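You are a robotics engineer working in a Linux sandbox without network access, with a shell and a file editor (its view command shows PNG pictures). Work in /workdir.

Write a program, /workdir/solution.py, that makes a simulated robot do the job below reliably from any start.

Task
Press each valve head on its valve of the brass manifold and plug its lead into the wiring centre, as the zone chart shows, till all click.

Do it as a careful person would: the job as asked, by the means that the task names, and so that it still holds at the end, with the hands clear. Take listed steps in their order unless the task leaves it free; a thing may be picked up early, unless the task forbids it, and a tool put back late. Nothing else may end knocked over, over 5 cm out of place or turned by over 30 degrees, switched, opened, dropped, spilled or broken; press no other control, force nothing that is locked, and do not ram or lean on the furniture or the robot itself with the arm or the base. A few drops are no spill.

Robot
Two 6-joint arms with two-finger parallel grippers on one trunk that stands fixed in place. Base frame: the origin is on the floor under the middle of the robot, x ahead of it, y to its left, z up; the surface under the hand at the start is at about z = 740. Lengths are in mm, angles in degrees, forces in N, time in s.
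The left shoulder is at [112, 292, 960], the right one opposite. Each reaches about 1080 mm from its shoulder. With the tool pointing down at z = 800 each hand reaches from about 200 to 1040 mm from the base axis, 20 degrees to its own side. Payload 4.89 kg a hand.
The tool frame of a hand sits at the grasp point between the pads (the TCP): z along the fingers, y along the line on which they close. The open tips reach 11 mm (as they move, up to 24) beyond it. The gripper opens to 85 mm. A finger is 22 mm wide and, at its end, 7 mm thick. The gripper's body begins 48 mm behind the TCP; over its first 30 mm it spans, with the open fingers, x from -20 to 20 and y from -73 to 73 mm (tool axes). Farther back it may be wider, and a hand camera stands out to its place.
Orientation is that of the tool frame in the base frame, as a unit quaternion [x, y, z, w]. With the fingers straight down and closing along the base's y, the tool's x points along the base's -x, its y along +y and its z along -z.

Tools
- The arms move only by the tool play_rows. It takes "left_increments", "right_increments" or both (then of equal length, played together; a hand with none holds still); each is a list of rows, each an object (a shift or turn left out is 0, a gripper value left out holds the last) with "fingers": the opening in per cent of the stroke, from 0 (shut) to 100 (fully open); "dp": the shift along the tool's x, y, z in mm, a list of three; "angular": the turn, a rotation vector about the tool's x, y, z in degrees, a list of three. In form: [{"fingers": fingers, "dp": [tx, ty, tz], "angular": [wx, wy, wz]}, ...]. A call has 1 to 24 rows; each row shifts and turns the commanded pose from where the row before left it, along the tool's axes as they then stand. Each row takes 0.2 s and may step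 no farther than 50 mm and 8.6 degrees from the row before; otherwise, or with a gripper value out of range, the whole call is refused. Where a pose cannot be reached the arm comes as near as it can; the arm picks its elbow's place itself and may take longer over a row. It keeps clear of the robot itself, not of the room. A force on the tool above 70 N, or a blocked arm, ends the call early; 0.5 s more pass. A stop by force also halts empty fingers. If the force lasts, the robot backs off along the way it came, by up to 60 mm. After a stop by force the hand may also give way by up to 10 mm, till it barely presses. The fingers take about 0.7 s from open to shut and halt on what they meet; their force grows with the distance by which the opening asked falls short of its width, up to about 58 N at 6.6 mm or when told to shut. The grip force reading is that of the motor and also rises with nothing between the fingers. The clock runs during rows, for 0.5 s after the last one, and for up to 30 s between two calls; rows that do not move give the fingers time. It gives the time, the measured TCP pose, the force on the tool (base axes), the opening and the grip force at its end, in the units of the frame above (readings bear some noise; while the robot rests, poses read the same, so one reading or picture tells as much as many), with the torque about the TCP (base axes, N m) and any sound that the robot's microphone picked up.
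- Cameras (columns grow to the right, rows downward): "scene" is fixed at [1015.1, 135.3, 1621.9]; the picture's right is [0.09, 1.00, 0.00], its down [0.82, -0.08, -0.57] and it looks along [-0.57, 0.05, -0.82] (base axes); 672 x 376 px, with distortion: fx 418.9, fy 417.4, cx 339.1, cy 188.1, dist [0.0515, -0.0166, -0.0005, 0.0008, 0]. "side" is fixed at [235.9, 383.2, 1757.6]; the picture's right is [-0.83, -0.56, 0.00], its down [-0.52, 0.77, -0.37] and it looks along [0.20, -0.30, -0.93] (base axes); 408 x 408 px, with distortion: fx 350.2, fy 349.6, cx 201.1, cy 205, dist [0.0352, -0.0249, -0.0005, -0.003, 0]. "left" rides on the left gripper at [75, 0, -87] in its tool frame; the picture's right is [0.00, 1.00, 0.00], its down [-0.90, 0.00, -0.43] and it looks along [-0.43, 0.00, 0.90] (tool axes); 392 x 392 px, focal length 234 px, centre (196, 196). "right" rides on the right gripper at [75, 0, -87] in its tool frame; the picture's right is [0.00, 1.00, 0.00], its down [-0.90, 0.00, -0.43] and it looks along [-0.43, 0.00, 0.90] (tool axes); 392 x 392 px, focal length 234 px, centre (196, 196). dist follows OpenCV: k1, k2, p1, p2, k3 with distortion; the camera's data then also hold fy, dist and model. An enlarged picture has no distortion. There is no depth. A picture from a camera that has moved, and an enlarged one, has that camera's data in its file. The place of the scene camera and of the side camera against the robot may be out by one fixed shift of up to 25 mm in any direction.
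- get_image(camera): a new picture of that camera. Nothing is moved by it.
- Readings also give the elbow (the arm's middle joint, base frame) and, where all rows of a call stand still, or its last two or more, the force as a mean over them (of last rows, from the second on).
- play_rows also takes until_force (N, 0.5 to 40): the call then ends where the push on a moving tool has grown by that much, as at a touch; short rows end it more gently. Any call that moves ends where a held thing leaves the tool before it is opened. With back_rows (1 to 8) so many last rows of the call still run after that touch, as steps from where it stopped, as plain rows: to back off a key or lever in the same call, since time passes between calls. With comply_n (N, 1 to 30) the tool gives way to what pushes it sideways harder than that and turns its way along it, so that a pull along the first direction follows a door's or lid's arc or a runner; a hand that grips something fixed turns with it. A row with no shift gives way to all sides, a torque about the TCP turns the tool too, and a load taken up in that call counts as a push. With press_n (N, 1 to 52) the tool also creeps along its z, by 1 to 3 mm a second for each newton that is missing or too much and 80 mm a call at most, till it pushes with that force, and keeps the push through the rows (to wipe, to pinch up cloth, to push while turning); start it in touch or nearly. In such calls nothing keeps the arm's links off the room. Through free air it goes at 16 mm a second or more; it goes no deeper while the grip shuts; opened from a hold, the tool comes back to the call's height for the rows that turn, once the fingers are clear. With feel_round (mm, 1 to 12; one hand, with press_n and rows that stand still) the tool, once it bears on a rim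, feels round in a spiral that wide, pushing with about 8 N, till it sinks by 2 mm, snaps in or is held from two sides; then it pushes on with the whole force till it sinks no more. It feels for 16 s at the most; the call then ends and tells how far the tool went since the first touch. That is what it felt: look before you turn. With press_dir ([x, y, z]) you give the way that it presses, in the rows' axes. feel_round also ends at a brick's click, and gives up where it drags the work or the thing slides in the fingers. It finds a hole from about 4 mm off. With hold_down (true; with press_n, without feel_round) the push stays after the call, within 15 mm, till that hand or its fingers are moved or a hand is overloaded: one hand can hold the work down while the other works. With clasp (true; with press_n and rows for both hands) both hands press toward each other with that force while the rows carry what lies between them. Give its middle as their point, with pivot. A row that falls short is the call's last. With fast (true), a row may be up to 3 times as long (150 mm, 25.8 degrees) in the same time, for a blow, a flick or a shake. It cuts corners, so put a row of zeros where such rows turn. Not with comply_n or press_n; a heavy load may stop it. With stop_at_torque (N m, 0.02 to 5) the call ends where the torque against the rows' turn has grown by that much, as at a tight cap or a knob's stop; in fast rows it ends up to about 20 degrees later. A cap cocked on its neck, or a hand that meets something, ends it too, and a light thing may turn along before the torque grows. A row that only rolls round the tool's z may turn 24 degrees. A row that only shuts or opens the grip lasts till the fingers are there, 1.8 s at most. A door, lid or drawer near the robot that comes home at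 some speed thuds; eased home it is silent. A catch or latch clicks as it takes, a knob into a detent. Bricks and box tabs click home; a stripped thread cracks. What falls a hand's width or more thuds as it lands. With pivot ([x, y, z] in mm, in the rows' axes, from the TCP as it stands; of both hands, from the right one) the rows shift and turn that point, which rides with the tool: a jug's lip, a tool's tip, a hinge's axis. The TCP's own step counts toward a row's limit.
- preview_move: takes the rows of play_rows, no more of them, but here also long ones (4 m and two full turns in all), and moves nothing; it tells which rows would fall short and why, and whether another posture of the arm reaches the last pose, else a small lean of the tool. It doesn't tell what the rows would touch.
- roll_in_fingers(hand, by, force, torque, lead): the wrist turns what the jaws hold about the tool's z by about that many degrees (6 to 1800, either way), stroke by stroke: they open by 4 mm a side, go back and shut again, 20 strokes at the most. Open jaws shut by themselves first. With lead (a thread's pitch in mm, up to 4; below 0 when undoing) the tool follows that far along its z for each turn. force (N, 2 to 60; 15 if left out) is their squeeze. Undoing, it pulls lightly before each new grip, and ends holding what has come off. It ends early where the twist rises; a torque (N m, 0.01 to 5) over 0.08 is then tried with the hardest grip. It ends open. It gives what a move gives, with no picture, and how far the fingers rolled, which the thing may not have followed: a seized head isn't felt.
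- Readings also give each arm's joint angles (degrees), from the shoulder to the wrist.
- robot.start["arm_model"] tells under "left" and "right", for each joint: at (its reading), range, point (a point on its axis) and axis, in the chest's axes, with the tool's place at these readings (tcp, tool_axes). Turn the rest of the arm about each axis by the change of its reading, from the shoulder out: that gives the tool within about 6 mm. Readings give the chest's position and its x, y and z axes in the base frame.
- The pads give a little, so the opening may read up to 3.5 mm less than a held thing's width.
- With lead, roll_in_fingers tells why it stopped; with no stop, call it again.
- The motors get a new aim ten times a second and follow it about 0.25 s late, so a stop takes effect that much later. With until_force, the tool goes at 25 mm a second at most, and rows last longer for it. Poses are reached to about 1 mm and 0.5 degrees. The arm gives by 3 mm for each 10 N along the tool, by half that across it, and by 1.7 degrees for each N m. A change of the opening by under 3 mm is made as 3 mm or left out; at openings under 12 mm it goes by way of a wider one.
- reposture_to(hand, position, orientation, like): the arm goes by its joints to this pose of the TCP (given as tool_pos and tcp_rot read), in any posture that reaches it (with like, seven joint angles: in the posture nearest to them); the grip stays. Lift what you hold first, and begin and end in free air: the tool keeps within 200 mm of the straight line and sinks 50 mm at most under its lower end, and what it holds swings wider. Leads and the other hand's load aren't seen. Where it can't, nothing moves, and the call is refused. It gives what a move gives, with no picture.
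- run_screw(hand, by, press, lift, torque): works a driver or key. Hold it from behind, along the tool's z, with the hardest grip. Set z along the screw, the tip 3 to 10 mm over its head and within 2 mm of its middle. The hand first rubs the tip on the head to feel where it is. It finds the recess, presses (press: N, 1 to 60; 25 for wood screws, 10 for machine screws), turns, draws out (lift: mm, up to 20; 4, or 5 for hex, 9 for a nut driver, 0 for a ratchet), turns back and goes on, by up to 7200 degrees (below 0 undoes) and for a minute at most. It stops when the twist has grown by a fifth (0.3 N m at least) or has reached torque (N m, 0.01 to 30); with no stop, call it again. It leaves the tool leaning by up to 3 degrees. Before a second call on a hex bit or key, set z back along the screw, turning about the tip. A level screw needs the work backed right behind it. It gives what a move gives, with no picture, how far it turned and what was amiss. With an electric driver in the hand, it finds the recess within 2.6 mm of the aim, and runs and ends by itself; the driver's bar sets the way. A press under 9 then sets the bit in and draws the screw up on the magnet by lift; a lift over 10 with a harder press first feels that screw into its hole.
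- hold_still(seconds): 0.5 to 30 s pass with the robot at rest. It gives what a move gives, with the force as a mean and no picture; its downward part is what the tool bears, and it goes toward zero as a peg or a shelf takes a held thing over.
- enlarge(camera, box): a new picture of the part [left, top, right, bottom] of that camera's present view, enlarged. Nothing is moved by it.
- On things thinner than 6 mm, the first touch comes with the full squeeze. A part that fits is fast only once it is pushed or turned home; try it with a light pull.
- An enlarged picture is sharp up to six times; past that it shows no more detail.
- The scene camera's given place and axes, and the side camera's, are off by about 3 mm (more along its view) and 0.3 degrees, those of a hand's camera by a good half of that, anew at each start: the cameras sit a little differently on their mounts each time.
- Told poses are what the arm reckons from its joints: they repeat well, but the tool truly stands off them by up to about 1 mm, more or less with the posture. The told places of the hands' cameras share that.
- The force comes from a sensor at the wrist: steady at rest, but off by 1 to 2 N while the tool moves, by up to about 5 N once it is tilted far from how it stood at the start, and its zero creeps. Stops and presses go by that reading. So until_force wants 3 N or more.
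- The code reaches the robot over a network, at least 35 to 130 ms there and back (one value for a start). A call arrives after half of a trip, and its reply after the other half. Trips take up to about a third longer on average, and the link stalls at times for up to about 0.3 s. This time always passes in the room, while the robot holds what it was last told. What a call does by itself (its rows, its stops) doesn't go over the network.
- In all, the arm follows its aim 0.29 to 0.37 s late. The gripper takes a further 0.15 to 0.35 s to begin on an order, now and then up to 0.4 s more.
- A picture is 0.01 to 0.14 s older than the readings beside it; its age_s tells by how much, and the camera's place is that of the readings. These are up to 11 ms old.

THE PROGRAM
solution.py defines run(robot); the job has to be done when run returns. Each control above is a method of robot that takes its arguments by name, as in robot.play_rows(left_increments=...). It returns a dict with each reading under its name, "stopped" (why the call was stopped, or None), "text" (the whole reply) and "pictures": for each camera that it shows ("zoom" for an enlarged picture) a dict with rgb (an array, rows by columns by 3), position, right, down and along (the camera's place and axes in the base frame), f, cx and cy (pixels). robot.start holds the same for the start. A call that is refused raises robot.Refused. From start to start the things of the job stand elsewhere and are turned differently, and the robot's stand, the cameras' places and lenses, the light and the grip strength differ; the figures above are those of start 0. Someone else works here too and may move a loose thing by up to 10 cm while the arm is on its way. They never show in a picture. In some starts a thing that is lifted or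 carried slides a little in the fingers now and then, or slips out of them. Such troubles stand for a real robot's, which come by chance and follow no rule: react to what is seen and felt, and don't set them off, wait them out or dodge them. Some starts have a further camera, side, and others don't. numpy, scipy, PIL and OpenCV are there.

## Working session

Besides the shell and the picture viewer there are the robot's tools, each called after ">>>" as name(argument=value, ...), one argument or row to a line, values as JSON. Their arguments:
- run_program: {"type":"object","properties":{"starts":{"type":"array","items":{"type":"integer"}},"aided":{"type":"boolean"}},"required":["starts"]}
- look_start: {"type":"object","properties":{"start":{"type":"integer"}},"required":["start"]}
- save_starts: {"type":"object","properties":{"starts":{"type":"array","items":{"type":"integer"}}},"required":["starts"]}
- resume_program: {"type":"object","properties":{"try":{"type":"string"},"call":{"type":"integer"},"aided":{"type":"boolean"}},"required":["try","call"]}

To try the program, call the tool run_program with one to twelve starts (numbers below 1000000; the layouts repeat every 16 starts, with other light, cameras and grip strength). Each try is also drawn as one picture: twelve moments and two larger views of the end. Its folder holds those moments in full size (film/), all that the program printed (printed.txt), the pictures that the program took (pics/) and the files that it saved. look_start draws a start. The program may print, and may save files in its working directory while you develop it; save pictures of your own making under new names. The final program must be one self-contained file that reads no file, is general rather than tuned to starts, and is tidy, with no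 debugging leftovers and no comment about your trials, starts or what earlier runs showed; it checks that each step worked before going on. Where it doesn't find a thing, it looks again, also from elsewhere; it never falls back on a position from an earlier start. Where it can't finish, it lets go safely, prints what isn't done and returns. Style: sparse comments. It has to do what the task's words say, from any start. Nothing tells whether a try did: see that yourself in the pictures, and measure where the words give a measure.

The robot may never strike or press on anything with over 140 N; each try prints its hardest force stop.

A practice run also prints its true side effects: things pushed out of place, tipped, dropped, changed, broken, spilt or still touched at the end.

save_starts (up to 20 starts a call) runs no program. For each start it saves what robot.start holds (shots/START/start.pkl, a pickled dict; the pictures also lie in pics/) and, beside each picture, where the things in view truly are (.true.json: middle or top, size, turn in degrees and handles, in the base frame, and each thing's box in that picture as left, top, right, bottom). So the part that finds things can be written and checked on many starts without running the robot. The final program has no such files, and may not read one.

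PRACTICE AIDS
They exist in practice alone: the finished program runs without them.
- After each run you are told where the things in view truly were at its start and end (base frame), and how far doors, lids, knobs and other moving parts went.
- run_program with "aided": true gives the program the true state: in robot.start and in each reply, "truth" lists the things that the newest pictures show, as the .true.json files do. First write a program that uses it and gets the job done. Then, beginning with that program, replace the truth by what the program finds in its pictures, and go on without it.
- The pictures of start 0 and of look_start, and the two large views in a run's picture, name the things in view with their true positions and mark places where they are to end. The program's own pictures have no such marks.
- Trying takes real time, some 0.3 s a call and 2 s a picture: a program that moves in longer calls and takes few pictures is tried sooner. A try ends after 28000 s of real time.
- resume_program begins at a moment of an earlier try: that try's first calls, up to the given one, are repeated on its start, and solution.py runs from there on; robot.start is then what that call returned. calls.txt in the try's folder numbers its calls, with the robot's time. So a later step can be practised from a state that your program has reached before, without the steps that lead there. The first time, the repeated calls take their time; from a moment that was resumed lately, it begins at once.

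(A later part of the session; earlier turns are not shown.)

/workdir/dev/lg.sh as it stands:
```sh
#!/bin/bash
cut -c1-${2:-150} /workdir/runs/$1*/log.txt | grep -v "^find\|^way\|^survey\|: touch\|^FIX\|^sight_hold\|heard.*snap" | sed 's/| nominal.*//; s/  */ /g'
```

```bash
cd /workdir; cat src/e_plan.py
```

```text
# ---------------------------------------------------------------- planning

Plan = namedtuple('Plan', 'cost arm thing grasp opening width purpose goal')
DETOURS = {'head': {'fit': 0, 'stand': 70, 'lay': 170, 'tow': 300}, 'plug': {'fit': 0, 'lay': 60, 'tow': 90}}
# The mast, both shoulders and the parked arm's upper link, as x, y toward the parked arm, radius and top.
BODY = (0, 0, 45, 1800), (60, -420, 75, 1030), (60, 420, 75, 1030), (175, 347, 70, 1030), (150, 300, 85, 1430)
ROBOT = {side: [obstacle(np.array([x, sign * y, 0]) + drum(radius, 0, top), rounding=1.0) for x, y, radius, top in BODY]
         for side, sign in (('left', -1), ('right', 1))}


def gripper_spheres(opening):
    """The gripper and its wrist as spheres (x, y, z, radius) in the tool frame."""
    tip, half = finger_reach(opening), opening / 2
    finger = [(x, half + y, tip - z, 0) for x in (-11, 0, 11) for y, z in ((0, 0), (7, 0), (13, 4), (13, 18), (13, 34))]
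    finger += [(x, half + y, tip - z, 5) for x in (-17, 0, 17) for y, z in ((4, 47), (17, 47), (31, 48), (31, 70))]
    body = [(0, 0, -68, 26), (82, 0, -100, 27), (55, 0, -105, 24), (-42, 0, -103, 30)]
    body += [(0, 0, z, 46) for z in (-110, -150, -190)] + [(0, 0, -242, 62)]
    return np.array(finger + [(x, -y, z, r) for x, y, z, r in finger] + body, float)


def head_grasps(head):
    """Grasps as (TCP, axes, width, what they allow, cost)."""
    axis = head.axis
    top = Z if abs(axis[2]) < 0.8 else X
    for spin in range(0, 360, 15):
        out = turn(axis, spin) @ frame(axis, top)[:, 0]
        yield head.p + axis * 19, frame(-axis, out), 2 * HEAD_RADIUS, ('fit', 'stand'), 0
        for side in (1, -1):
            R = frame(-out, side * cross(axis, out))
            for raised, aside in ((5, 0), (5, -10), (5, 10), (24, 0)):
                yield head.p + out * raised + R[:, 0] * aside, R, HEAD_LENGTH, ('lay',), 12 + 0.6 * raised + abs(aside)
            for pitch, offset in itertools.product((30, 40, 50, 60, 70, 90, 110, 135), (9, 14, 3)):
                z = -turn(cross(axis, out), pitch) @ axis
                grip = head.p + axis * (offset if pitch <= 90 else 9 - offset)
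                cost = abs(pitch - 52) / 4 + abs(offset - 9) / 2 if pitch <= 70 else abs(offset - 9) / 2
                yield (grip - z * 11, frame(z, side * cross(cross(axis, out), z)), 2 * HEAD_RADIUS,
                       ('stand', 'lay') if pitch <= 70 else ('lay',), cost)


def plug_grasps(plug):
    for out in (plug.R[:, 0], plug.R[:, 1], -plug.R[:, 0], -plug.R[:, 1]):
        for lean, side, depth in itertools.product((12, 20, 30, 42, 0, -15, -30, -45), (1, -1), (5.5, 2.5)):
            z = turn(cross(plug.axis, out), lean) @ -out
            sine, cosine = abs(np.sin(np.radians(lean))), np.cos(np.radians(lean))
            beyond = (depth - 11 * sine) / cosine
            p = plug.p - plug.axis * (1.5 if lean > 0 else 0) - z * (finger_reach(PLUG_WIDTH) - beyond)
            yield (p, frame(z, side * cross(cross(plug.axis, out), z)), PLUG_WIDTH,
                   ('fit', 'lay') if lean > 0 else ('lay',), abs(lean - 12) / 3 + (5.5 - depth) + 8 * (side > 0))
        # Where there is no room beside it, a plug is taken by its ends, above the pin and the sleeve.
        for lean, side in itertools.product((25, -25, 40, -40, 0), (1, -1)):
            z = turn(plug.axis, lean) @ -out
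            yield (plug.p - z * (finger_reach(PLUG_LENGTH) + 5.2), frame(z, side * cross(plug.axis, z)), PLUG_LENGTH,
                   ('lay',), 20 if lean else 28)


def scattered(places, costs, count=8):
    """The indices of some cheap places that lie apart from each other."""
    for _ in range(count):
        best = np.argmin(costs)
        yield best
        costs = np.where(np.linalg.norm(places - places[best], axis=1) < 45, np.inf, costs)


class Planner:
    """Chooses grasps and places for one thing that keep the hand clear of all else on the bench.

    Where that has left no room, cramped counts how often: the grasping hand may then brush what gives way.
    """

    def __init__(self, bench, thing, others, leads, tried, cramped):
        self.bench, self.thing, self.cramped = bench, thing, cramped
        self.seated = bench.holds(thing)
        self.partner = next((other for other in others if other.colour == thing.colour), None)
        self.tethered = self.partner is not None and bench.holds(self.partner)
        self.hanging = not thing.match and thing.p[0] < bench.edge + 15 and self.partner is not None
        self.tried = [plan for plan in tried if plan.thing.name == thing.name]
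        self.obstacles = bench.obstacles + sum((other.obstacles() for other in others), [])
        firm = [other for other in others if bench.holds(other) or (other.kind == 'head' and cramped < 3)]
        self.firm = bench.obstacles + sum((other.obstacles()[:1] for other in firm), [])
        own = leads[thing.colour]
        self.spot_costs = self.rate_spots(np.vstack([own[np.linalg.norm(own - thing.p, axis=1) > 70], np.zeros(3),
                                                     *(leads[colour] for colour in COLOURS if colour != thing.colour)]))

    def rate_spots(self, leads):
        """How ill each spot on the bench suits the thing as a place from which to go on to its home."""
        spots, home = self.bench.spots, self.bench.home(self.thing.kind, self.thing.colour)[0]
        return (45 * ramp(cKDTree(leads).query(spots)[0], 32, 18)
                + 80 * ramp(clearance(spots[:, None], 0, self.obstacles), 80, 30) ** 2
                + np.linalg.norm((spots - self.thing.p)[:, :2], axis=1) / 12
                + np.linalg.norm((spots - home)[:, :2], axis=1) / 25
                + 70 * ramp(-np.sign(home[1]) * spots[:, 1], 100, 260)
                + 40 * ramp(spots[:, 0] - self.bench.edge, 130, 50))

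    def hand_costs(self, poses, opening, least=1.5, brushing=False):
        """How near the gripper comes to things in each pose, as a cost; infinite where it would touch."""
        spheres = gripper_spheres(opening)
        places, turns = (np.array(part) for part in zip(*poses))
        points = places[:, None] + spheres[:, :3] @ turns.transpose(0, 2, 1)
        gap = clearance(points, spheres[:, 3], self.obstacles)
        free = (clearance(points, spheres[:, 3], self.firm) if brushing else gap) > least
        free &= (points[..., 2] - spheres[:, 3]).min(axis=1) > TABLE + 1.5
        return np.where(free, 30 * ramp(gap, 9, 1.5) ** 2 + 4 * ramp(gap, 30, 9) + 8 * np.maximum(-gap, 0), np.inf)

    def arm_cost(self, arm, p, R):
        """How awkward a pose is for an arm, there and at the height that it travels at."""
        cost = 0.0
        for place in (p, at_height(p, max(p[2], TRAVEL_HEIGHT))):
            solved = arm.chain.joints(place, R)
            if solved is None or arm.chain.slack(solved[0]) < 3:
                return np.inf
            elbow, *wrist = solved[1]
            links = np.array([*wrist, (2 * wrist[0] + elbow) / 3, (wrist[0] + 2 * elbow) / 3])
            hand = place + np.array([[0, 0, -60], [0, 0, -150], [0, 0, -242], [70, 0, -100]]) @ R.T
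            gap = min(clearance(links[None], 65, self.obstacles)[0], links[:, 2].min() - 80 - TABLE,
                      clearance(np.vstack([links[:3], hand])[None], 70, ROBOT[arm.side])[0])
            if gap < 0:
                return np.inf
            cost = max(cost, 20 * ramp(arm.chain.slack(solved[0]), 22, 3) + 15 * ramp(gap, 30, 0))
        return cost

    def viewpoints(self, arm, attempt):
        """Three ways to look at the thing from close by that the arm can take, or None."""
        def cost(back, up, aside, yaw):
            pose = looking_at(self.thing.p, back, up, aside, yaw)
            return self.hand_costs([pose], STROKE)[0] + self.arm_cost(arm, *pose)

        wanted = (-45, -105, 15)[attempt % 3]
        options = [[(125, 255, 0, yaw), (0, 255, 0, yaw + 45), (125, 255, 0, yaw + 90)] for yaw in range(-165, 180, 30)]
        costs = [sum(cost(*viewpoint) for viewpoint in option) + abs(option[0][3] - wanted) / 6 for option in options]
        return options[np.argmin(costs)] if np.isfinite(min(costs)) else None

    def snagging(self, leads, p, R, width, opening):
        """The cost of the leads that lie where the fingers go."""
        x, y, z = np.abs((leads - p) @ R + [0, 0, 20]).T
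        in_way = (x < 13) & (y > width / 2 - 6) & (y < opening / 2 + 14) & (z < finger_reach(width) + 20)
        failures = sum(np.linalg.norm(p - plan.grasp[0]) < 12 and angle_between(R, plan.grasp[1]) < 14 for plan in self.tried)
        return 85 * ramp((in_way & (y < opening / 2 + 3)).sum(), 0, 30) + 15 * ramp(in_way.sum(), 0, 40) + 25 * failures

    def approach_costs(self, poses, width, opening):
        least = 1.5 if self.cramped < 2 else -1.5
        return np.max([self.hand_costs([(p - R[:, 2] * back, R) for p, R in poses], span, least, self.cramped > 0)
                       for back, span in ((0, width), (0, opening), (HOVER / 2, opening), (HOVER, opening))], axis=0)

    def grasps(self, leads):
        """The grasps for which there is room, cheapest first."""
        thing, found = self.thing, []
        options = [grasp for grasp in (head_grasps if thing.kind == 'head' else plug_grasps)(thing) if grasp[1][2, 2] < -0.45]
        leads = np.vstack([*leads.values(), thing.stub() if thing.kind == 'head' else np.zeros(3)])
        for width, (gap, extra) in itertools.product({grasp[2] for grasp in options}, ((9, 0), (4.5, 6))):
            batch, opening = [grasp for grasp in options if grasp[2] == width], width + 2 * gap
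            for (p, R, _, purposes, cost), crowding in zip(batch, self.approach_costs([grasp[:2] for grasp in batch], width, opening)):
                if np.isfinite(crowding):
                    cost += crowding + extra + self.snagging(leads, p, R, width, opening) + 40 * abs(R[2, 1])
                    found.append((cost, (p, R), opening, width, purposes))
        return sorted(found, key=lambda grasp: grasp[0])

    def tows(self, arm, leads):
        """Plans to pinch the thing's lead and pull it out into the open."""
        thing, opening = self.thing, 18.0
        own = leads.get(thing.colour, np.zeros((0, 3)))
        own = own[np.unique(own // 4, axis=0, return_index=True)[1]]
        if len(own) < 10:
            return
        foreign = np.vstack([np.zeros(3), *(points for colour, points in leads.items() if colour != thing.colour)])
        start = thing.placed(np.array([HEAD_RADIUS, 0, STUB_LEVEL]) if thing.kind == 'head' else -Z * PLUG_LENGTH / 2)
        slacks = along_lead(own, start)
        for k in np.unique(own // 10, axis=0, return_index=True)[1]:
            stretch, slack = own[np.linalg.norm(own - own[k], axis=1) < 12], slacks[k]
            middle = stretch.mean(axis=0)
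            tether = np.linalg.norm(middle - self.partner.p) if self.partner else LEAD_LENGTH / 2
            if not 25 < slack < 400 or len(stretch) < 5 or tether < 100 * self.tethered:
                continue
            _, extents, (tangent, *_) = np.linalg.svd(stretch - middle, full_matrices=False)
            p = at_height(middle, max(middle[2] - 4, TABLE + 2) + finger_reach(0))
            for R in (frame(-Z, tangent), frame(-Z, -tangent)) if abs(tangent[2]) < 0.6 else ():
                cost = (slack / 4 + (middle[2] - TABLE) / 2 + 40 * extents[1] / extents[0] + self.arm_cost(arm, p, R)
                        + self.approach_costs([(p, R)], 0, opening)[0] + self.snagging(foreign, p, R, 0, opening))
                if np.isfinite(cost):
                    further, end = self.tow_end(arm, R, *((0, tether - 20) if self.hanging else (slack, LEAD_LENGTH - slack)))
                    if np.isfinite(further):
                        yield Plan(cost + further, arm, thing, (p, R), opening, LEAD_WIDTH, 'tow', (end, R))

    def tow_end(self, arm, R, slack, leash):
        """The cost of the best place to pull a lead to so that its thing trails to an open spot, and that place."""
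        spots = self.bench.spots
        ways = spots - at_height(self.thing.p, TABLE - 1)
        ends = spots + unit(ways) * [slack, slack, 0] + Z * 45
        costs = (self.spot_costs / 3 + 35 * (np.linalg.norm(ways, axis=1) < 70)
                 + 50 * ramp(clearance(ends[:, None] - Z * 45, 0, self.obstacles), 80, 30)
                 + np.where(ends[:, 0] < self.bench.edge + 20, np.inf, 0))
        if self.partner:
            costs += np.maximum(np.linalg.norm(ends - self.partner.p, axis=1) - leash, 0) / 2
        for k in scattered(ends, costs):
            crowding = self.hand_costs([(ends[k], R)], 18)[0]
            if np.isfinite(crowding + self.arm_cost(arm, ends[k], R)):
                return costs[k] + crowding, ends[k]
        return np.inf, None

    def hoist(self, p, R):
        """The pose to which a lead, pinched at p, is raised to bring up what hangs over the bench's edge."""
        ahead = at_height(p - self.partner.p, 0)
        return at_height(self.partner.p + unit(ahead) * min(120, np.linalg.norm(ahead)), TABLE + 320), R

    def dangling(self, arm, start, goal):
        """Poses that lift a held head till its plug swings free, put the plug on a bare spot and lay the lead from there."""
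        spots, valve = self.bench.spots, self.bench.home('head', self.thing.colour)
        costs = self.spot_costs + abs(np.linalg.norm((spots - valve[0])[:, :2], axis=1) - 330) / 4
        ends = [(at_height(p, TABLE + 270), R) for p, R in (start, goal)]
        for k in scattered(spots, costs, 20):
            over = [(spots[k] - valve[1][:, 0] * 40 + Z * (LEAD_LENGTH + more), goal[1]) for more in (110, -10)]
            if np.isfinite(self.arm_cost(arm, *over[0])) and arm.can_pass([ends[0], *over, ends[1]]):
                return [ends[0], *over, ends[1]]
        return ends

    def retreat(self, plan, leads):
        """Poses that draw a grasped thing out of a cramped place, or a plug from under the leads that pass over its nose."""
        plug, (p, R) = self.thing, plan.grasp
        if self.cramped and not self.seated:
            return [(p - R[:, 2] * HOVER, R)]
        if plan.width != PLUG_WIDTH or self.seated or R[:, 2] @ plug.axis < -0.1 or abs(plug.axis[2]) > 0.7:
            return []
        points, axes = np.vstack(list(leads.values())), frame(Z, plug.axis)
        ahead, aside, above = ((points - plug.p) @ axes).T
        before_fingers = (points - p) @ R[:, 0] * np.sign(R[:, 0] @ plug.axis) > -4
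        over = before_fingers & (ahead < 30) & (abs(aside) < 14) & (above > 0)
        if over.sum() < 20:
            return []

        def free(offset):
            sleeve = plug.placed(-Z * (PLUG_LENGTH / 2 + 6)) + offset
            return (clearance(sleeve[None, None], 7, self.obstacles)[0] > 0
                    and np.isfinite(self.hand_costs([(p + offset, R)], PLUG_WIDTH)[0] + self.arm_cost(plan.arm, p + offset, R)))

        distances = np.arange(8, min(42 - np.percentile(ahead[over], 10), 65), 8)
        return [(p + offset, R) for offset in itertools.takewhile(free, Z * 5 - np.outer(distances, axes[:, 0]))]

    def homes(self):
        """The poses in which the thing can be fitted, with their costs."""
        p, R = self.bench.home(self.thing.kind, self.thing.colour)
        if self.seated:
            return [((p, frame(R[:, 2], self.thing.R[:, 0])), 0)]
        if self.thing.kind == 'plug':
            return [((p, R @ turn(Z, roll)), 0) for roll in (0, 90, 180, 270)]
        return [((p, R @ turn(Z, spin)), abs(spin) / 3) for spin in (0, 15, -15, 25, -30)]

    def places(self, hold, upright):
        """Poses on a bare part of the bench, with their costs."""
        thing, axis = self.thing, hold[1][:, 2]
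        up = axis if upright else unit(axis * axis[2] - Z)
        level = frame(up, Y if abs(up[1]) < 0.7 else X).T @ hold[1]
        height = HEAD_LENGTH / 2 if upright else HEAD_RADIUS if thing.kind == 'head' else PLUG_WIDTH / 2
        turns = [turn(Z, yaw) @ level for yaw in range(0, 360, 20)]
        swings = [abs(bearing(R[:, 2])) if thing.kind == 'plug' else angle_between(R, thing.R) for R in turns]
        if thing.kind == 'head' and not upright:
            # The hand that stands a head up leans in over its cap, and has most room for that along the bench.
            swings = [swing + 600 * ramp(abs(abs(bearing(R[:, 2])) - 105), 20, 60) for swing, R in zip(swings, turns)]
        return [((self.bench.spots[k] + Z * height, R), self.spot_costs[k] + swing / 6)
                for k in scattered(self.bench.spots, self.spot_costs) for R, swing in zip(turns, swings)]

    def best_goal(self, arm, grasp, width, purpose):
        hold = within(grasp, (self.thing.p, self.thing.R))
        goals = self.homes() if purpose == 'fit' else self.places(hold, purpose == 'stand')
        poses = [holding(hold, goal) for goal, _ in goals]
        costs = np.array([cost for _, cost in goals]) + np.max(
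            [self.hand_costs([(p - R[:, 2] * back, R) for p, R in poses], width + RELEASE, least=0.5)
             for back in (0, HOVER)], axis=0)
        roll = arm.chain.joints(*grasp)[0][5]
        best = (np.inf, None)
        for k in np.argsort(costs)[:40]:
            if costs[k] < best[0]:
                cost = costs[k] + self.arm_cost(arm, *poses[k])
                if cost < best[0]:
                    cost += 40 * ramp(abs(arm.chain.joints(*poses[k])[0][5] - roll), 140, 300)
                    best = min(best, (cost, goals[k][0]), key=lambda option: option[0])
        return best

    def plans(self, arms, leads):
        """Ways to fit the thing, or else to bring it into a pose from which it can be fitted; the best first."""
        grasps, plans = self.grasps(leads) if self.thing.match else [], []
        detours = sorted((detour + 35 * sum(plan.purpose == purpose for plan in self.tried), purpose)
                         for purpose, detour in DETOURS[self.thing.kind].items() if purpose == 'fit' or not self.seated)
        for (detour, purpose), arm in itertools.product(detours, arms):
            if any(plan.cost < detour for plan in plans):
                break
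            if purpose == 'tow':
                plans += [plan._replace(cost=detour + plan.cost) for plan in self.tows(arm, leads)]
            usable = ((cost + self.arm_cost(arm, *grasp), grasp, opening, width)
                      for cost, grasp, opening, width, purposes in grasps if purpose in purposes)
            usable = sorted(itertools.islice((option for option in usable if np.isfinite(option[0])), 40),
                            key=lambda option: option[0])
            for cost, grasp, opening, width in usable[:24 if purpose == 'fit' else 6]:
                further, goal = self.best_goal(arm, grasp, width, purpose)
                if goal is not None:
                    plans.append(Plan(detour + cost + further, arm, self.thing, grasp, opening, width, purpose, goal))
        return sorted(plans, key=lambda plan: plan.cost)

    def feasible(self, plan):
        """Whether the robot agrees that the arm gets to the grasp, on to the goal and away again."""
        arm, (p0, R0) = plan.arm, plan.grasp
        hold = within(plan.grasp, (self.thing.p, self.thing.R))
        p1, R1 = plan.goal if plan.purpose == 'tow' else holding(hold, plan.goal)
        height, clear = max(p0[2], p1[2]) + 60, p1 - R1[:, 2] * HOVER
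        goals = [plan.grasp, (at_height(p0, height), R0), (at_height(p1, height), R1), (p1, R1), (clear, R1),
                 (at_height(clear, max(clear[2], TRAVEL_HEIGHT)), R1)]
        try:
            return arm.can_pass(arm.overhead(p0 - R0[:, 2] * HOVER, R0) + goals)
        except Setback:
            return False

    def way(self, arm, hold, width, goal, wanted):
        """A clear way for the held thing to a tool pose: up, across as near the wanted height as can be, and down."""
        (p0, R0), (p1, R1) = arm.aim, goal
        radius = 36 if self.thing.kind == 'head' else 26
        for height in sorted((40, 65, 90, 120, 150, 190, 240, 330), key=lambda height: abs(height - wanted)):
            z = max(TABLE + 30 + height, p0[2], p1[2])
            ends = (at_height(p0, z), R0), (at_height(p1, z), R1)
            poses = arm.chain.route(*ends, step=12)
            if poses and (z <= TRAVEL_HEIGHT or arm.can_pass([*ends, goal])):
                held = np.array([p + R @ hold[0] for p, R in poses])
                gaps = clearance(held[:, None], radius, self.obstacles)
                if gaps.min() > min(8, gaps[-1] - 1) and self.hand_costs(poses, width, least=8).max() < np.inf:
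                    return [*ends, goal]
        raise Setback(f'there is no clear way for the {self.thing.name}')
```

```bash
cd /workdir; cat src/d_things.py; python3 dev/resume.py 033_start98 "rh bh yh"
```

```text
# ---------------------------------------------------------------- heads, plugs and leads

def stub_shape(step):
    """The sleeve and the first stretch of lead where they leave a head, along the head's x."""
    along_z = (lathe('white', (4, HEAD_RADIUS + 1), (4, HEAD_RADIUS + 9), step, 0.5)
               + lathe('own', (2.2, HEAD_RADIUS + 10), (2.2, HEAD_RADIUS + 17), step))
    R = turn(Y, 90)
    return Shape(step, [(label, points @ R.T + Z * STUB_LEVEL, normals @ R.T, areas)
                        for label, points, normals, areas in along_z])


def cup_shape(step):
    """A head that stands on its cap, of which hardly any colour shows."""
    low, high = -HEAD_LENGTH / 2, HEAD_LENGTH / 2
    return Shape(step, lathe('white', (0, low), (HEAD_RADIUS, low), step),
                 lathe('white', (HEAD_RADIUS, low), (HEAD_RADIUS, high - CAP_LENGTH), step),
                 lathe('not white', (HEAD_RADIUS + 6, high), (HEAD_RADIUS + 14, high), step, 0.6))


def drum(radius, low, high):
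    return np.array([radius * heading(angle) + Z * z for angle in range(0, 360, 20) for z in (low, high)])


class Thing:
    """A head (z toward its cap, x toward its lead) or a plug (z toward its pin) where it was seen.

    With a match of 0 its place is only a guess.
    """

    def __init__(self, kind, colour, p, R, match=1.0):
        self.kind, self.colour, self.p, self.R, self.match = kind, colour, p, R, match

    @property
    def name(self):
        return f'{self.colour} {self.kind}'

    @property
    def axis(self):
        return self.R[:, 2]

    def placed(self, points):
        return self.p + points @ self.R.T

    def hull(self, margin=0.0):
        if self.kind == 'head':
            return self.placed(drum(HEAD_RADIUS + margin, -HEAD_LENGTH / 2 - margin, HEAD_LENGTH / 2 + margin))
        half = np.array([PLUG_WIDTH, PLUG_WIDTH, PLUG_LENGTH]) / 2 + margin
        return self.placed(box_corners(-half, half))

    def stub(self):
        """The stiff start of a head's lead, which stands out farther when it does not rest on the bench."""
        end = HEAD_RADIUS + (22 if self.p[2] > VALVE_SEAT else 12)
        return self.placed(np.mgrid[HEAD_RADIUS:end:2, -4:5:4, -4:5:4].reshape(3, -1).T + Z * STUB_LEVEL)

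    def obstacles(self):
        if not self.match:
            return []
        if self.kind == 'head':
            return [obstacle(self.hull(), self.axis, abs(self.axis[2])), obstacle(self.stub(), self.R[:, 0])]
        half = np.array([PLUG_WIDTH / 2, PLUG_WIDTH / 2, PLUG_LENGTH / 2 + PIN_LENGTH - 2])
        return [obstacle(self.placed(box_corners(-half, half)), self.axis)]

    def claims(self, margin=2.0):
        if not self.match:
            return []
        if self.kind == 'plug':
            return [(self.colour, self.hull(margin))]
        cap = drum(HEAD_RADIUS + margin, HEAD_LENGTH / 2 - CAP_LENGTH - margin, HEAD_LENGTH / 2 + margin)
        return [(self.colour, self.placed(cap)), ('white', self.hull(margin))]


def colour_spots(views, colour, grid, size, claimed, count):
    """The places in a stack of level grids at which the views best agree on a patch of the colour."""
    total, weight = 0.0, 0.3
    flat = grid.reshape(-1, grid.shape[2], 3)
    for view in views:
        free = view.shades[colour] * view.clear * (1 - view.outline([part for c, part in claimed if c == colour]))
        blur = size * view.f / np.linalg.norm(view.place - grid.mean(axis=(0, 1, 2)))
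        total = total + np.sqrt(view.sample(cv2.GaussianBlur(free.astype(np.float32), (0, 0), blur), flat))
        weight = weight + view.sample(view.clear, flat)
    score, points, spots = (total / np.maximum(weight, 2.3)).ravel(), grid.reshape(-1, 3), []
    while len(spots) < count and score.max() > 0.3:
        spots.append(points[np.argmax(score)])
        score[np.linalg.norm((points - spots[-1]) * [1, 1, 0.5], axis=1) < 4 * size] = 0
    return spots


def resting_poses(kind, spot, level):
    """Ways in which a thing with its coloured part near spot can rest on a level surface."""
    lying = [frame(heading(yaw), Z) for yaw in range(0, 360, 15)]
    if kind == 'plug':
        poses, step = [(Z * PLUG_WIDTH / 2, R) for R in lying], 4.0
    else:
        poses, step = [(Z * HEAD_RADIUS - R[:, 2] * (HEAD_LENGTH - CAP_LENGTH) / 2, R) for R in lying], 6.0
        poses += [(Z * HEAD_LENGTH / 2, frame(up, X)) for up in (Z, -Z)]
    about = level_grid(spot, 2 * step, 2 * step, step * 0.99, level).reshape(-1, 1, 3)
    places = about + np.array([p for p, _ in poses])
    return places.reshape(-1, 3), np.tile([R for _, R in poses], (len(about), 1, 1))


def find_exit(views, head, near, claimed):
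    """Turns a head's x to where its lead leaves it; gives the share of the views that show the lead there."""
    turns = head.R @ Rotation.from_rotvec(np.outer(range(0, 360, 5), Z), degrees=True).as_matrix()
    evidence = Evidence(views, stub_shape(1.5), head.colour, near, claimed + head.claims(1))
    head.R = turns[np.argmax(evidence.rate(np.tile(head.p, (len(turns), 1)), turns))]
    start = head.placed(box_corners((HEAD_RADIUS + 11, -1, STUB_LEVEL - 1), (HEAD_RADIUS + 13, 1, STUB_LEVEL + 2)))
    return np.mean([view.sample(view.shades[head.colour], start[None]).max() for view in views])


def find_thing(views, kind, colour, middle, half, claimed, near=None):
    """Searches the bench about middle for a head or plug by its colour; None if it is not there."""
    size, lever = (7.0, 26.0) if kind == 'head' else (4.0, 16.0)
    grid = np.array([level_grid(middle, *half, 5.0, z) for z in TABLE + np.array([8, 22, 36, 50, 70, 90, 112, 135])])
    coarse, fine = (Evidence(views, shape, colour, near, claimed) for shape in SHAPES[kind])
    fits = []
    for spot in colour_spots(views, colour, grid, size, claimed, 4):
        for level in {TABLE, BOARD_TOP, max(BOARD_TOP, spot[2] - size * 2.5), max(TABLE, spot[2] - size * 6)}:
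            places, turns = resting_poses(kind, spot, level)
            best = np.argmax(coarse.rate(places, turns))
            fits.append(coarse.climb(places[best], turns[best], [X, Y], [Z / lever], 2, 1))
    if not fits:
        return None
    p, R, _ = max(fits, key=lambda fit: fit[2])
    p, R, resting = fine.climb(p, R, [X, Y], [Z / lever], 1, 0.1)
    spins = R.T[:2] / lever if kind == 'head' else R.T / lever
    p_free, R_free, free = fine.climb(*coarse.climb(p, R, np.eye(3), spins, 2, 1)[:2], np.eye(3), spins, 1, 0.1)
    apart = np.linalg.norm(p_free - p) > 2.5 or R[:, 2] @ R_free[:, 2] < 0.997 or angle_between(R, R_free) > 15
    if p[2] > TABLE + 30 or (apart and free > resting * (1.06 if near is None else 1.015)):
        p, R = p_free, R_free
    thing = Thing(kind, colour, p, R, min(fine.match(p, R), fine.match(p, R, ['own'])))
    if thing.match < 0.25:
        return None
    if kind == 'head':
        find_exit(views, thing, near, claimed)
    return thing


def find_upturned(views, kind, colour, middle, half, claimed, near=None):
    """Searches for a head that stands on its cap, by its white body and the colour of its lead."""
    coarse, fine = (Evidence(views, cup_shape(step), colour, near, claimed) for step in (7.0, 2.5))
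    places, R = level_grid(middle, *half, 7.0, TABLE + HEAD_LENGTH / 2).reshape(-1, 3), frame(-Z, X)
    scores = coarse.rate(places, np.broadcast_to(R, (len(places), 3, 3)))
    for _ in range(3):
        p = fine.climb(places[np.argmax(scores)], R, [X, Y], [], 2, 0.1)[0]
        head = Thing(kind, colour, p, R, fine.match(p, R))
        if head.match > 0.55 and find_exit(views, head, near, claimed) > 0.2:
            return head
        scores[np.linalg.norm(places - p, axis=1) < 35] = -np.inf
    return None


def leads_about(views, middle, half, claimed):
    """By colour, the places near middle at which the views agree on a lead."""
    grid = np.concatenate([level_grid(middle, half, half, 2.0, z) for z in np.arange(TABLE + 2, middle[2] + 70, 2.0)])
    hidden = [view.sample(np.maximum(1 - view.clear, view.outline([part for _, part in claimed])), grid, 1.0) > 0.5
              for view in views]
    found = {}
    for colour in COLOURS:
        own = [part for c, part in claimed if c == colour]
        shown = np.array([view.sample(view.shades[colour] * view.clear * (1 - view.outline(own)), grid) > 0.5 for view in views])
        found[colour] = grid[(shown | hidden).all(axis=0) & (shown.sum(axis=0) >= 2)]
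    return found


def along_lead(points, start):
    """How far each point of a lead lies along it from start; gaps count the more, the wider they are."""
    tree = cKDTree(points)
    gaps = tree.sparse_distance_matrix(tree, 30).tocsr()
    gaps.data *= np.maximum(gaps.data / 8, 1)
    distance, first = tree.query(start)
    return distance + dijkstra(gaps, indices=first)


def leads_from_above(views, middle, claimed):
    """By colour, the places on the bench that leads lie on or pass over."""
    grid, found = level_grid(middle, 200, 520, 3.0, TABLE + 3), {}
    steep = [np.linalg.norm((grid - view.place)[..., :2], axis=-1) < 270 for view in views]
    for colour in COLOURS:
        own = [part for c, part in claimed if c == colour]
        shown = [view.sample(view.shades[colour] * view.clear * (1 - view.outline(own)), grid) > 0.4 for view in views]
        found[colour] = grid[np.any(np.logical_and(shown, steep), axis=0)]
    return found


def cover(views, thing):
    """The share of a thing that other colours' leads hide from the steepest view."""
    view = min(views, key=lambda view: np.linalg.norm((view.place - thing.p)[:2]))
    inside = view.outline([thing.hull(-1)])
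    return float((inside * sum(view.shades[c] for c in COLOURS if c != thing.colour)).sum() / max(inside.sum(), 1))
built 2111
```

>>> resume_program(
  try="033_start98",
  call=577,
)

```text
start 98: the program ran to its end; ended at 2287 s after 558 calls; force stops 0; side effects: none; picture: runs/034_start98/film.png
truly, at the start (base frame, mm): green valve lead middle [382.0, 115.0, 752.0]; green valve head middle [464.0, 34.0, 761.0], turned -88.0 degrees; green zone plug middle [458.0, 135.0, 748.0], turned 180.0 degrees; red valve lead middle [533.0, -258.0, 745.0]; red valve head middle [602.0, -151.0, 761.0], turned 12.0 degrees; red zone plug middle [552.0, -76.0, 748.0], turned 8.0 degrees; blue valve lead middle [498.0, -131.0, 746.0]; blue valve head middle [560.0, 8.0, 761.0], turned -40.0 degrees; blue zone plug middle [467.0, -58.0, 748.0], turned -5.0 degrees; yellow valve lead middle [499.0, 212.0, 745.0]; yellow valve head middle [386.0, 49.0, 761.0], turned -15.0 degrees; yellow zone plug middle [583.0, 121.0, 748.0], turned 174.0 degrees; zone chart middle [905.0, 17.0, 876.0], turned -96.0 degrees
truly, at the end (base frame, mm): green valve lead middle [663.0, 53.0, 804.0]; green valve head middle [675.0, 293.0, 856.0], turned -68.0 degrees; green zone plug middle [636.0, -175.0, 784.0], turned 80.0 degrees; red valve lead middle [522.0, 99.0, 766.0]; red valve head middle [675.0, 231.0, 856.0], turned -78.0 degrees; red zone plug middle [636.0, -75.0, 784.0], turned -90.0 degrees; blue valve lead middle [537.0, -24.0, 777.0]; blue valve head middle [675.0, 169.0, 856.0], turned -62.0 degrees; blue zone plug middle [636.0, -225.0, 784.0], turned -91.0 degrees; yellow valve lead middle [638.0, 79.0, 810.0]; yellow valve head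 middle [675.0, 107.0, 856.0], turned -102.0 degrees; yellow zone plug middle [636.0, -125.0, 784.0], turned -90.0 degrees
Trying again: there is no room to grasp the green head
Trying again: the green head is held back
Trying again: the fingers did not close cleanly on the green plug
All heads and plugs have clicked home.
```

```bash
cd /workdir; cp -r src tmp/src_v24; dev/lg.sh 034_start98 170 | head -90
```

```text
__init__ @0 v0 [674.5, 200.3, 740.0, 649.4, -149.7, 740.0, 909.6, 14.9, 879.0, 338.3500000000007, -0.02, 0.01, -4.73, 9.3]
======== @15 v4 head green
SETBACK @35 v10 there is no room to grasp the green head
======== @48 v14 head green
run @61 v20 [606.4 125.5 788. ] left lay cost 347 open 61 tilt 45->45 goal [528.4 295.3 761.3]
retreat @66 v21 60 mm 
SETBACK @76 v21 the green head is held back
 heard @77 thud [-1.1 -0.5 -0.1]
======== @89 v25 head green
run @103 v31 [560.2 329.6 785. ] left fit cost 15 open 61 tilt 0->0 goal [674.5 293.3 856. ]
retreat @108 v32 60 mm 
press @130 v33 True off [ 0.6 -0.3 0. ] F [-3.6 -0.4 23.2] 
======== @148 v37 plug red
run @159 v40 [547.7 -48.2 772.1] left fit cost 13 open 34 tilt 30->30 goal [635.4 -74.7 784.4]
press @184 v42 True off [ 1. -0.3 0.1] F [-20.9 4. 0.8] 
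======== @204 v46 plug yellow
run @216 v49 [577.4 63.6 772.2] left fit cost 32 open 25 tilt 20->20 goal [ 635.4 -124.7 784.4]
press @240 v51 True off [-0.4 -0.3 0.3] F [-20.9 3.3 1.5] 
======== @258 v55 plug blue
run @269 v58 [540.3 101.2 766.7] left lay cost 103 open 46 tilt 50->0 goal [518.4 55.3 748. ]
run @296 v63 [511. 58.8 772.1] left fit cost 13 open 34 tilt 30->30 goal [ 635.4 -224.7 784.4]
press @321 v65 True off [ 0.8 -0.3 0.2] F [-19.6 5.5 1.7] 
======== @340 v69 plug green
run @351 v72 [584.7 106. 779.7] left lay cost 165 open 37 tilt 17->0 goal [528.4 -84.7 748. ]
run @377 v77 [530. -43. 780.6] left fit cost 28 open 34 tilt 21->30 goal [ 635.4 -174.7 784.4]
SETBACK @386 v78 the fingers did not close cleanly on the green plug
======== @399 v82 plug green
run @413 v88 [525.5 -44.5 773.9] left lay cost 143 open 25 tilt 28->15 goal [528.4 -74.7 748. ]
run @442 v96 [519.4 -63.6 779.4] left tow cost 129 open 18 tilt 0->0 goal [ 526.4 -155.2 785. ]
grip @448 v96 w 3.3 z 780.8 
======== @467 v100 plug green
run @482 v106 [526.7 -92.7 780.9] left lay cost 257 open 46 tilt 14->0 goal [528.4 -94.7 748. ]
run @511 v114 [502.2 -21.4 774.1] left fit cost 161 open 34 tilt 35->30 goal [ 635.4 -174.7 784.4]
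retreat @516 v115 32 mm 
press @537 v116 True off [ 1.3 -0.2 0.9] F [-19.1 3.3 2. ] 
inspect @557 v120 fitted 8 
calls 558 views 120
```

View /workdir/runs/034_start98/film.png

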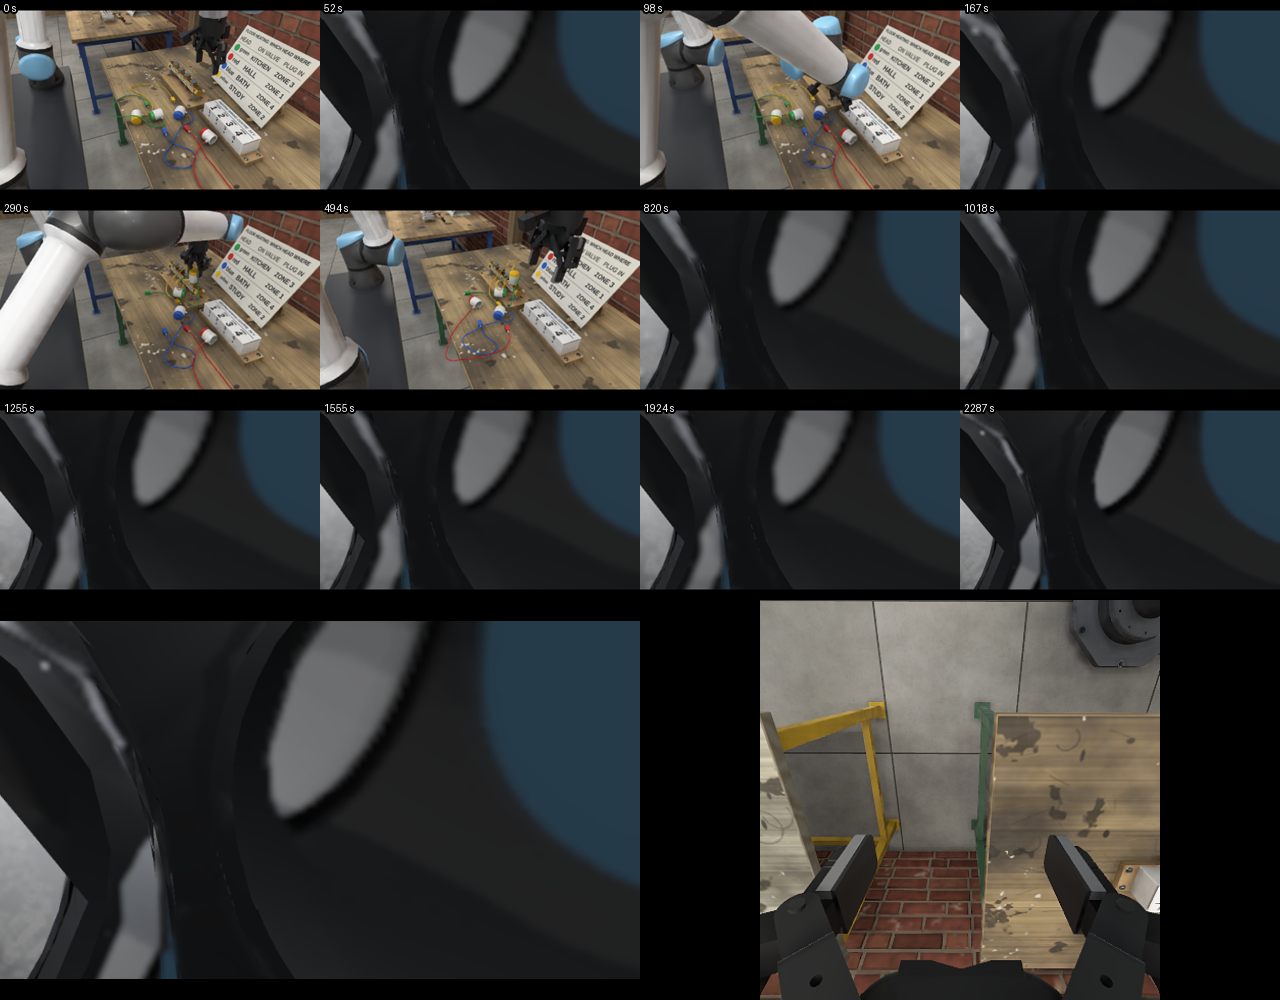

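```bash
cd /workdir; dev/lg.sh 033_start98 170 | head -40; cat dev/hook2.py
```

```text
__init__ @86 v26 (array([674.5, 200.3, 740. ]), array([ 649.4, -149.7, 740. ]), array([909.6, 14.9, 879. ]), np.float64(338.3500000000007), np.float64(-0.02), np.float6
======== @101 v30 head yellow
run @113 v33 [381.1 33.4 769.7] left stand cost 215 open 61 tilt 40->50 goal [528.4 205.3 766. ]
run @140 v38 [516.2 203.1 790.3] right fit cost 108 open 61 tilt 17->0 goal [674.5 107.3 856. ]
press @168 v40 True off [ 1.9 -0.3 -2.6] F [ 3.1 -3.2 20.9] 
======== @187 v44 head red
run @197 v47 [ 601.1 -150.9 766.3] left lay cost 222 open 70 tilt 0->0 goal [498.4 125.3 761.3]
run @225 v52 [493.8 141. 769.7] right stand cost 96 open 61 tilt 40->50 goal [498.4 125.3 766. ]
SETBACK @239 v53 the red head slipped
======== @252 v57 head blue
run @264 v60 [548.9 -3.8 769.7] right stand cost 116 open 61 tilt 40->50 goal [538.4 5.3 766. ]
run @289 v65 [538.4 7.6 785. ] right fit cost 9 open 61 tilt 0->0 goal [674.5 169.3 856. ]
press @315 v67 True off [ 0.3 -0.2 0.3] F [-1.6 -3.9 20. ] 
======== @333 v71 head red
run @346 v77 [488.5 134.1 769.7] left stand cost 239 open 61 tilt 40->50 goal [508.4 35.3 766. ]
SETBACK @360 v78 the red head is held back
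======== @373 v82 head red
run @387 v88 [490. 116.2 785.3] left lay cost 259 open 70 tilt 0->0 goal [528.4 295.3 761.3]
run @416 v96 [525.2 311. 769.7] left stand cost 163 open 61 tilt 40->50 goal [528.4 295.3 766. ]
run @445 v104 [528.4 293.9 785. ] left fit cost 2 open 61 tilt 0->0 goal [674.5 231.3 856. ]
press @480 v106 False off [ 0.9 0.4 -7.7] F [-6.1 2.4 37.6] 
press @492 v107 False off [ 1.4 6.2 16.7] F [-8.1 4.3 30.2] 
SETBACK @502 v108 the red head has slid too far in the fingers
======== @515 v112 head red
run @529 v118 [527.4 299.4 785. ] left fit cost 37 open 61 tilt 0->0 goal [674.5 231.3 856. ]
press @559 v120 True off [ 0.3 -0.3 -1.8] F [-7. -0.1 32.2] 
======== @577 v124 head green
SETBACK @599 v130 there is no room to grasp the green head
======== @612 v134 head green
SETBACK @637 v146 there is no room to grasp the green head
======== @650 v150 head green
SETBACK @675 v162 there is no room to grasp the green head
======== @688 v166 head green
SETBACK @714 v178 there is no room to grasp the green head
======== @727 v182 head green
SETBACK @752 v194 there is no room to grasp the green head
======== @765 v198 head green
SETBACK @790 v210 there is no room to grasp the green head
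======== @803 v214 head green
SETBACK @829 v226 there is no room to grasp the green head

# ---- dev hooks
import pickle, traceback, time, inspect as _inspect
np.set_printoptions(precision=1, suppress=True, linewidth=200)
LOG = open('log.txt', 'w')
TR = open('trace.txt', 'w')
def log(*a):
    print(*a, file=LOG, flush=True); print('#', *a, file=TR, flush=True)
ALL, TRUE, NCALL = [], {}, [0]
class Proxy:
    def __init__(s, r): s.r, s.start, s.Refused = r, r.start, r.Refused; s.note(r.start)
    def note(s, out):
        s.fresh = {}
        for t in out.get('truth') or []:
            if 'name' in t: TRUE[t['name']] = t; s.fresh[t['name']] = t
    def __getattr__(s, name):
        def call(**k):
            out = getattr(s.r, name)(**k); NCALL[0] += 1; s.note(out)
            if name == 'play_rows':
                side = 'left' if 'left_increments' in k else 'right'
                o = {a: b for a, b in k.items() if 'increments' not in a}
                print(NCALL[0], '%.0f' % out['t'], _inspect.stack(0)[4].function if len(_inspect.stack(0)) > 4 else '', side[0], len(k[side + '_increments']), o or '', np.array(out[side + '_tool_pos']), 'F', np.array(out[side + '_contact_force']),
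                      'w', out[side + '_gripper_width'], out['stopped'] or '', out.get('heard') or '', file=TR, flush=True)
                if 'out of reach' in out['text']: log('   short @%d' % NCALL[0], [v for k, v in out.items() if 'out of reach' in k])
                if out['stopped']: log('   stop @%d' % NCALL[0], out['stopped'].replace('the force on the tool changed by as much as was asked', 'touch').split(';')[0].replace('stopped in ', '')[:70], np.array(out[side + '_contact_force']))
                if out.get('heard'): log('   heard @%d' % NCALL[0], out['heard'], np.array(out[side + '_contact_force']))
            return out
        return call
_vi = View.__init__
def _init(s, picture, arm):
    _vi(s, picture, arm)
    s.n = len(ALL)
    ALL.append(dict(pic=picture, side=arm.side, pose=arm.pose, width=arm.width, fix=arm.camera_fix.copy(), white=arm.white.copy(), call=NCALL[0],
                    tag='/'.join(f.function for f in _inspect.stack(0)[2:7]), truth=dict(arm.link.robot.fresh)))
View.__init__ = _init
def spy(name, show=lambda a, r: r, owner=None, before=None):
    f = getattr(owner, name) if owner else globals()[name]
    def g(*a, **k):
        t = time.process_time()
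        if before: log(name, '@%d v%d' % (NCALL[0], len(ALL)), before(a))
        try: r = f(*a, **k)
        except Setback as e:
            if owner is not Errand: log(name, '@%d v%d' % (NCALL[0], len(ALL)), 'SETBACK', e)
            raise
        except Exception:
            log(name, 'SETBACK EXC', traceback.format_exc()); raise
        text = show(a, r) if show else None
        if text is not None: log(name, '@%d v%d' % (NCALL[0], len(ALL)), text, '(%.1fs)' % (time.process_time() - t) if time.process_time() - t > 2 else '')
        return r
    if owner: setattr(owner, name, g)
    else: globals()[name] = g
def true_of(t): return TRUE.get(f'{t.colour} valve head' if t.kind == 'head' else f'{t.colour} zone plug')
def tilt(R): return round(float(np.degrees(np.arccos(np.clip(R[2, 2], -1, 1)))))
def err(t, p=None):
    T = true_of(t)
    return '' if not T else 'err %s T%s/%s' % ((t.p if p is None else p) - T['centre'], T.get('tilt', 0), T.get('yaw'))
def tell(t): return 'None' if t is None else '%s %s tilt %d ax %.0f ex %.0f m %.2f %s' % (t.name, t.p, tilt(t.R), bearing(t.axis), bearing(t.R[:, 0]), t.match, err(t))
spy('__init__', lambda a, r: (a[0].manifold[0], a[0].box[0], a[0].chart[0], a[0].edge, round(bearing(a[0].manifold[1][:, 0]), 2), round(bearing(a[0].box[1][:, 0]), 2), round(bearing(-a[0].chart[1][:, 2]), 2)), Bench)
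for n in ('find_fixtures', 'measure_manifold', 'measure_box', 'read_assignment'): spy(n, None, Bench)
spy('survey', lambda a, r: '; '.join('%s%s %s t%d' % (k[1][0], k[0][0], t.p.round().astype(int), tilt(t.R)) + ('' if not true_of(t) or np.linalg.norm(t.p - true_of(t)['centre']) < 5 else ' !' + str(true_of(t)['centre'])) + (' m%.2f' % t.match if t.match < 0.6 else '') for k, t in a[0].things.items() if k not in a[0].fitted), Job)
spy('find', lambda a, r: tell(r), Job)
_in = Job.install
def _install(s, key):
    log('======== @%d v%d' % (NCALL[0], len(ALL)), *key)
    try: _in(s, key)
    except Setback as e:
        log('SETBACK @%d v%d' % (NCALL[0], len(ALL)), e); raise
    except Exception:
        log('SETBACK EXC', traceback.format_exc()); raise
Job.install = _install
spy('inspect', lambda a, r: 'fitted %d' % len(a[0].fitted), Job)
def _plan(a):
    P = a[0].plan; g = P.goal if P.purpose == 'tow' else holding(within(P.grasp, (P.thing.p, P.thing.R)), P.goal)
    return '%s %s %s cost %.0f open %.0f tilt %d->%d goal %s' % (P.grasp[0], P.arm.side, P.purpose, P.cost, P.opening, 180 - tilt(P.grasp[1]), 180 - tilt(g[1]), P.goal[0])
spy('feasible', lambda a, r: None if r else 'NO', Planner)
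spy('escape', lambda a, r: 'done', Arm)
spy('run', None, Errand, _plan)
def _sh(a, r):
    e = a[0]; return 'd %s ang %.1f c %.2f w %.1f | nominal %s | seen %s' % (r[0], r[1], r[2], e.arm.width, err(e.thing, a[1]), err(e.thing, a[1] + r[0])[:22])
spy('sight_hold', _sh, Errand)
spy('grip', lambda a, r: 'w %.1f z %.1f' % (a[0].width, a[0].pose[0][2]) if a[1] == 0 and a[0].width < 14 else None, Arm)
spy('socket_crossed', lambda a, r: 'YES' if r else None, Errand)
spy('press', lambda a, r: '%s off %s F %s' % (r, a[0].arm.pose[0] - a[1], a[0].arm.force), Errand)
spy('way', lambda a, r: 'z %.0f for %d' % (r[0][0][2], a[5]) if a[5] > 120 else None, Planner)
_run = run
def run(robot):
    try: _run(Proxy(robot))
    except Exception:
        log(traceback.format_exc()); print('EXC', traceback.format_exc()[-300:])
    log('calls', NCALL[0], 'views', len(ALL))
    log('FIX', {v['side']: (v['fix'].tolist(), v['white'].tolist()) for v in ALL})
    for v in ALL:
        v['pic'] = dict(v['pic'], rgb=None, jpg=cv2.imencode('.jpg', np.asarray(v['pic']['rgb']), [cv2.IMWRITE_JPEG_QUALITY, 96, cv2.IMWRITE_JPEG_SAMPLING_FACTOR, cv2.IMWRITE_JPEG_SAMPLING_FACTOR_444])[1])
    pickle.dump(ALL, open('views.pkl', 'wb'))
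spy('shed', lambda a, r: r or None, Arm)
spy('dangling', lambda a, r: [p for p, R in r], Planner)
spy('retreat', lambda a, r: '%.0f mm' % np.linalg.norm(r[-1][0] - a[1].grasp[0]) if r else None, Planner)
```

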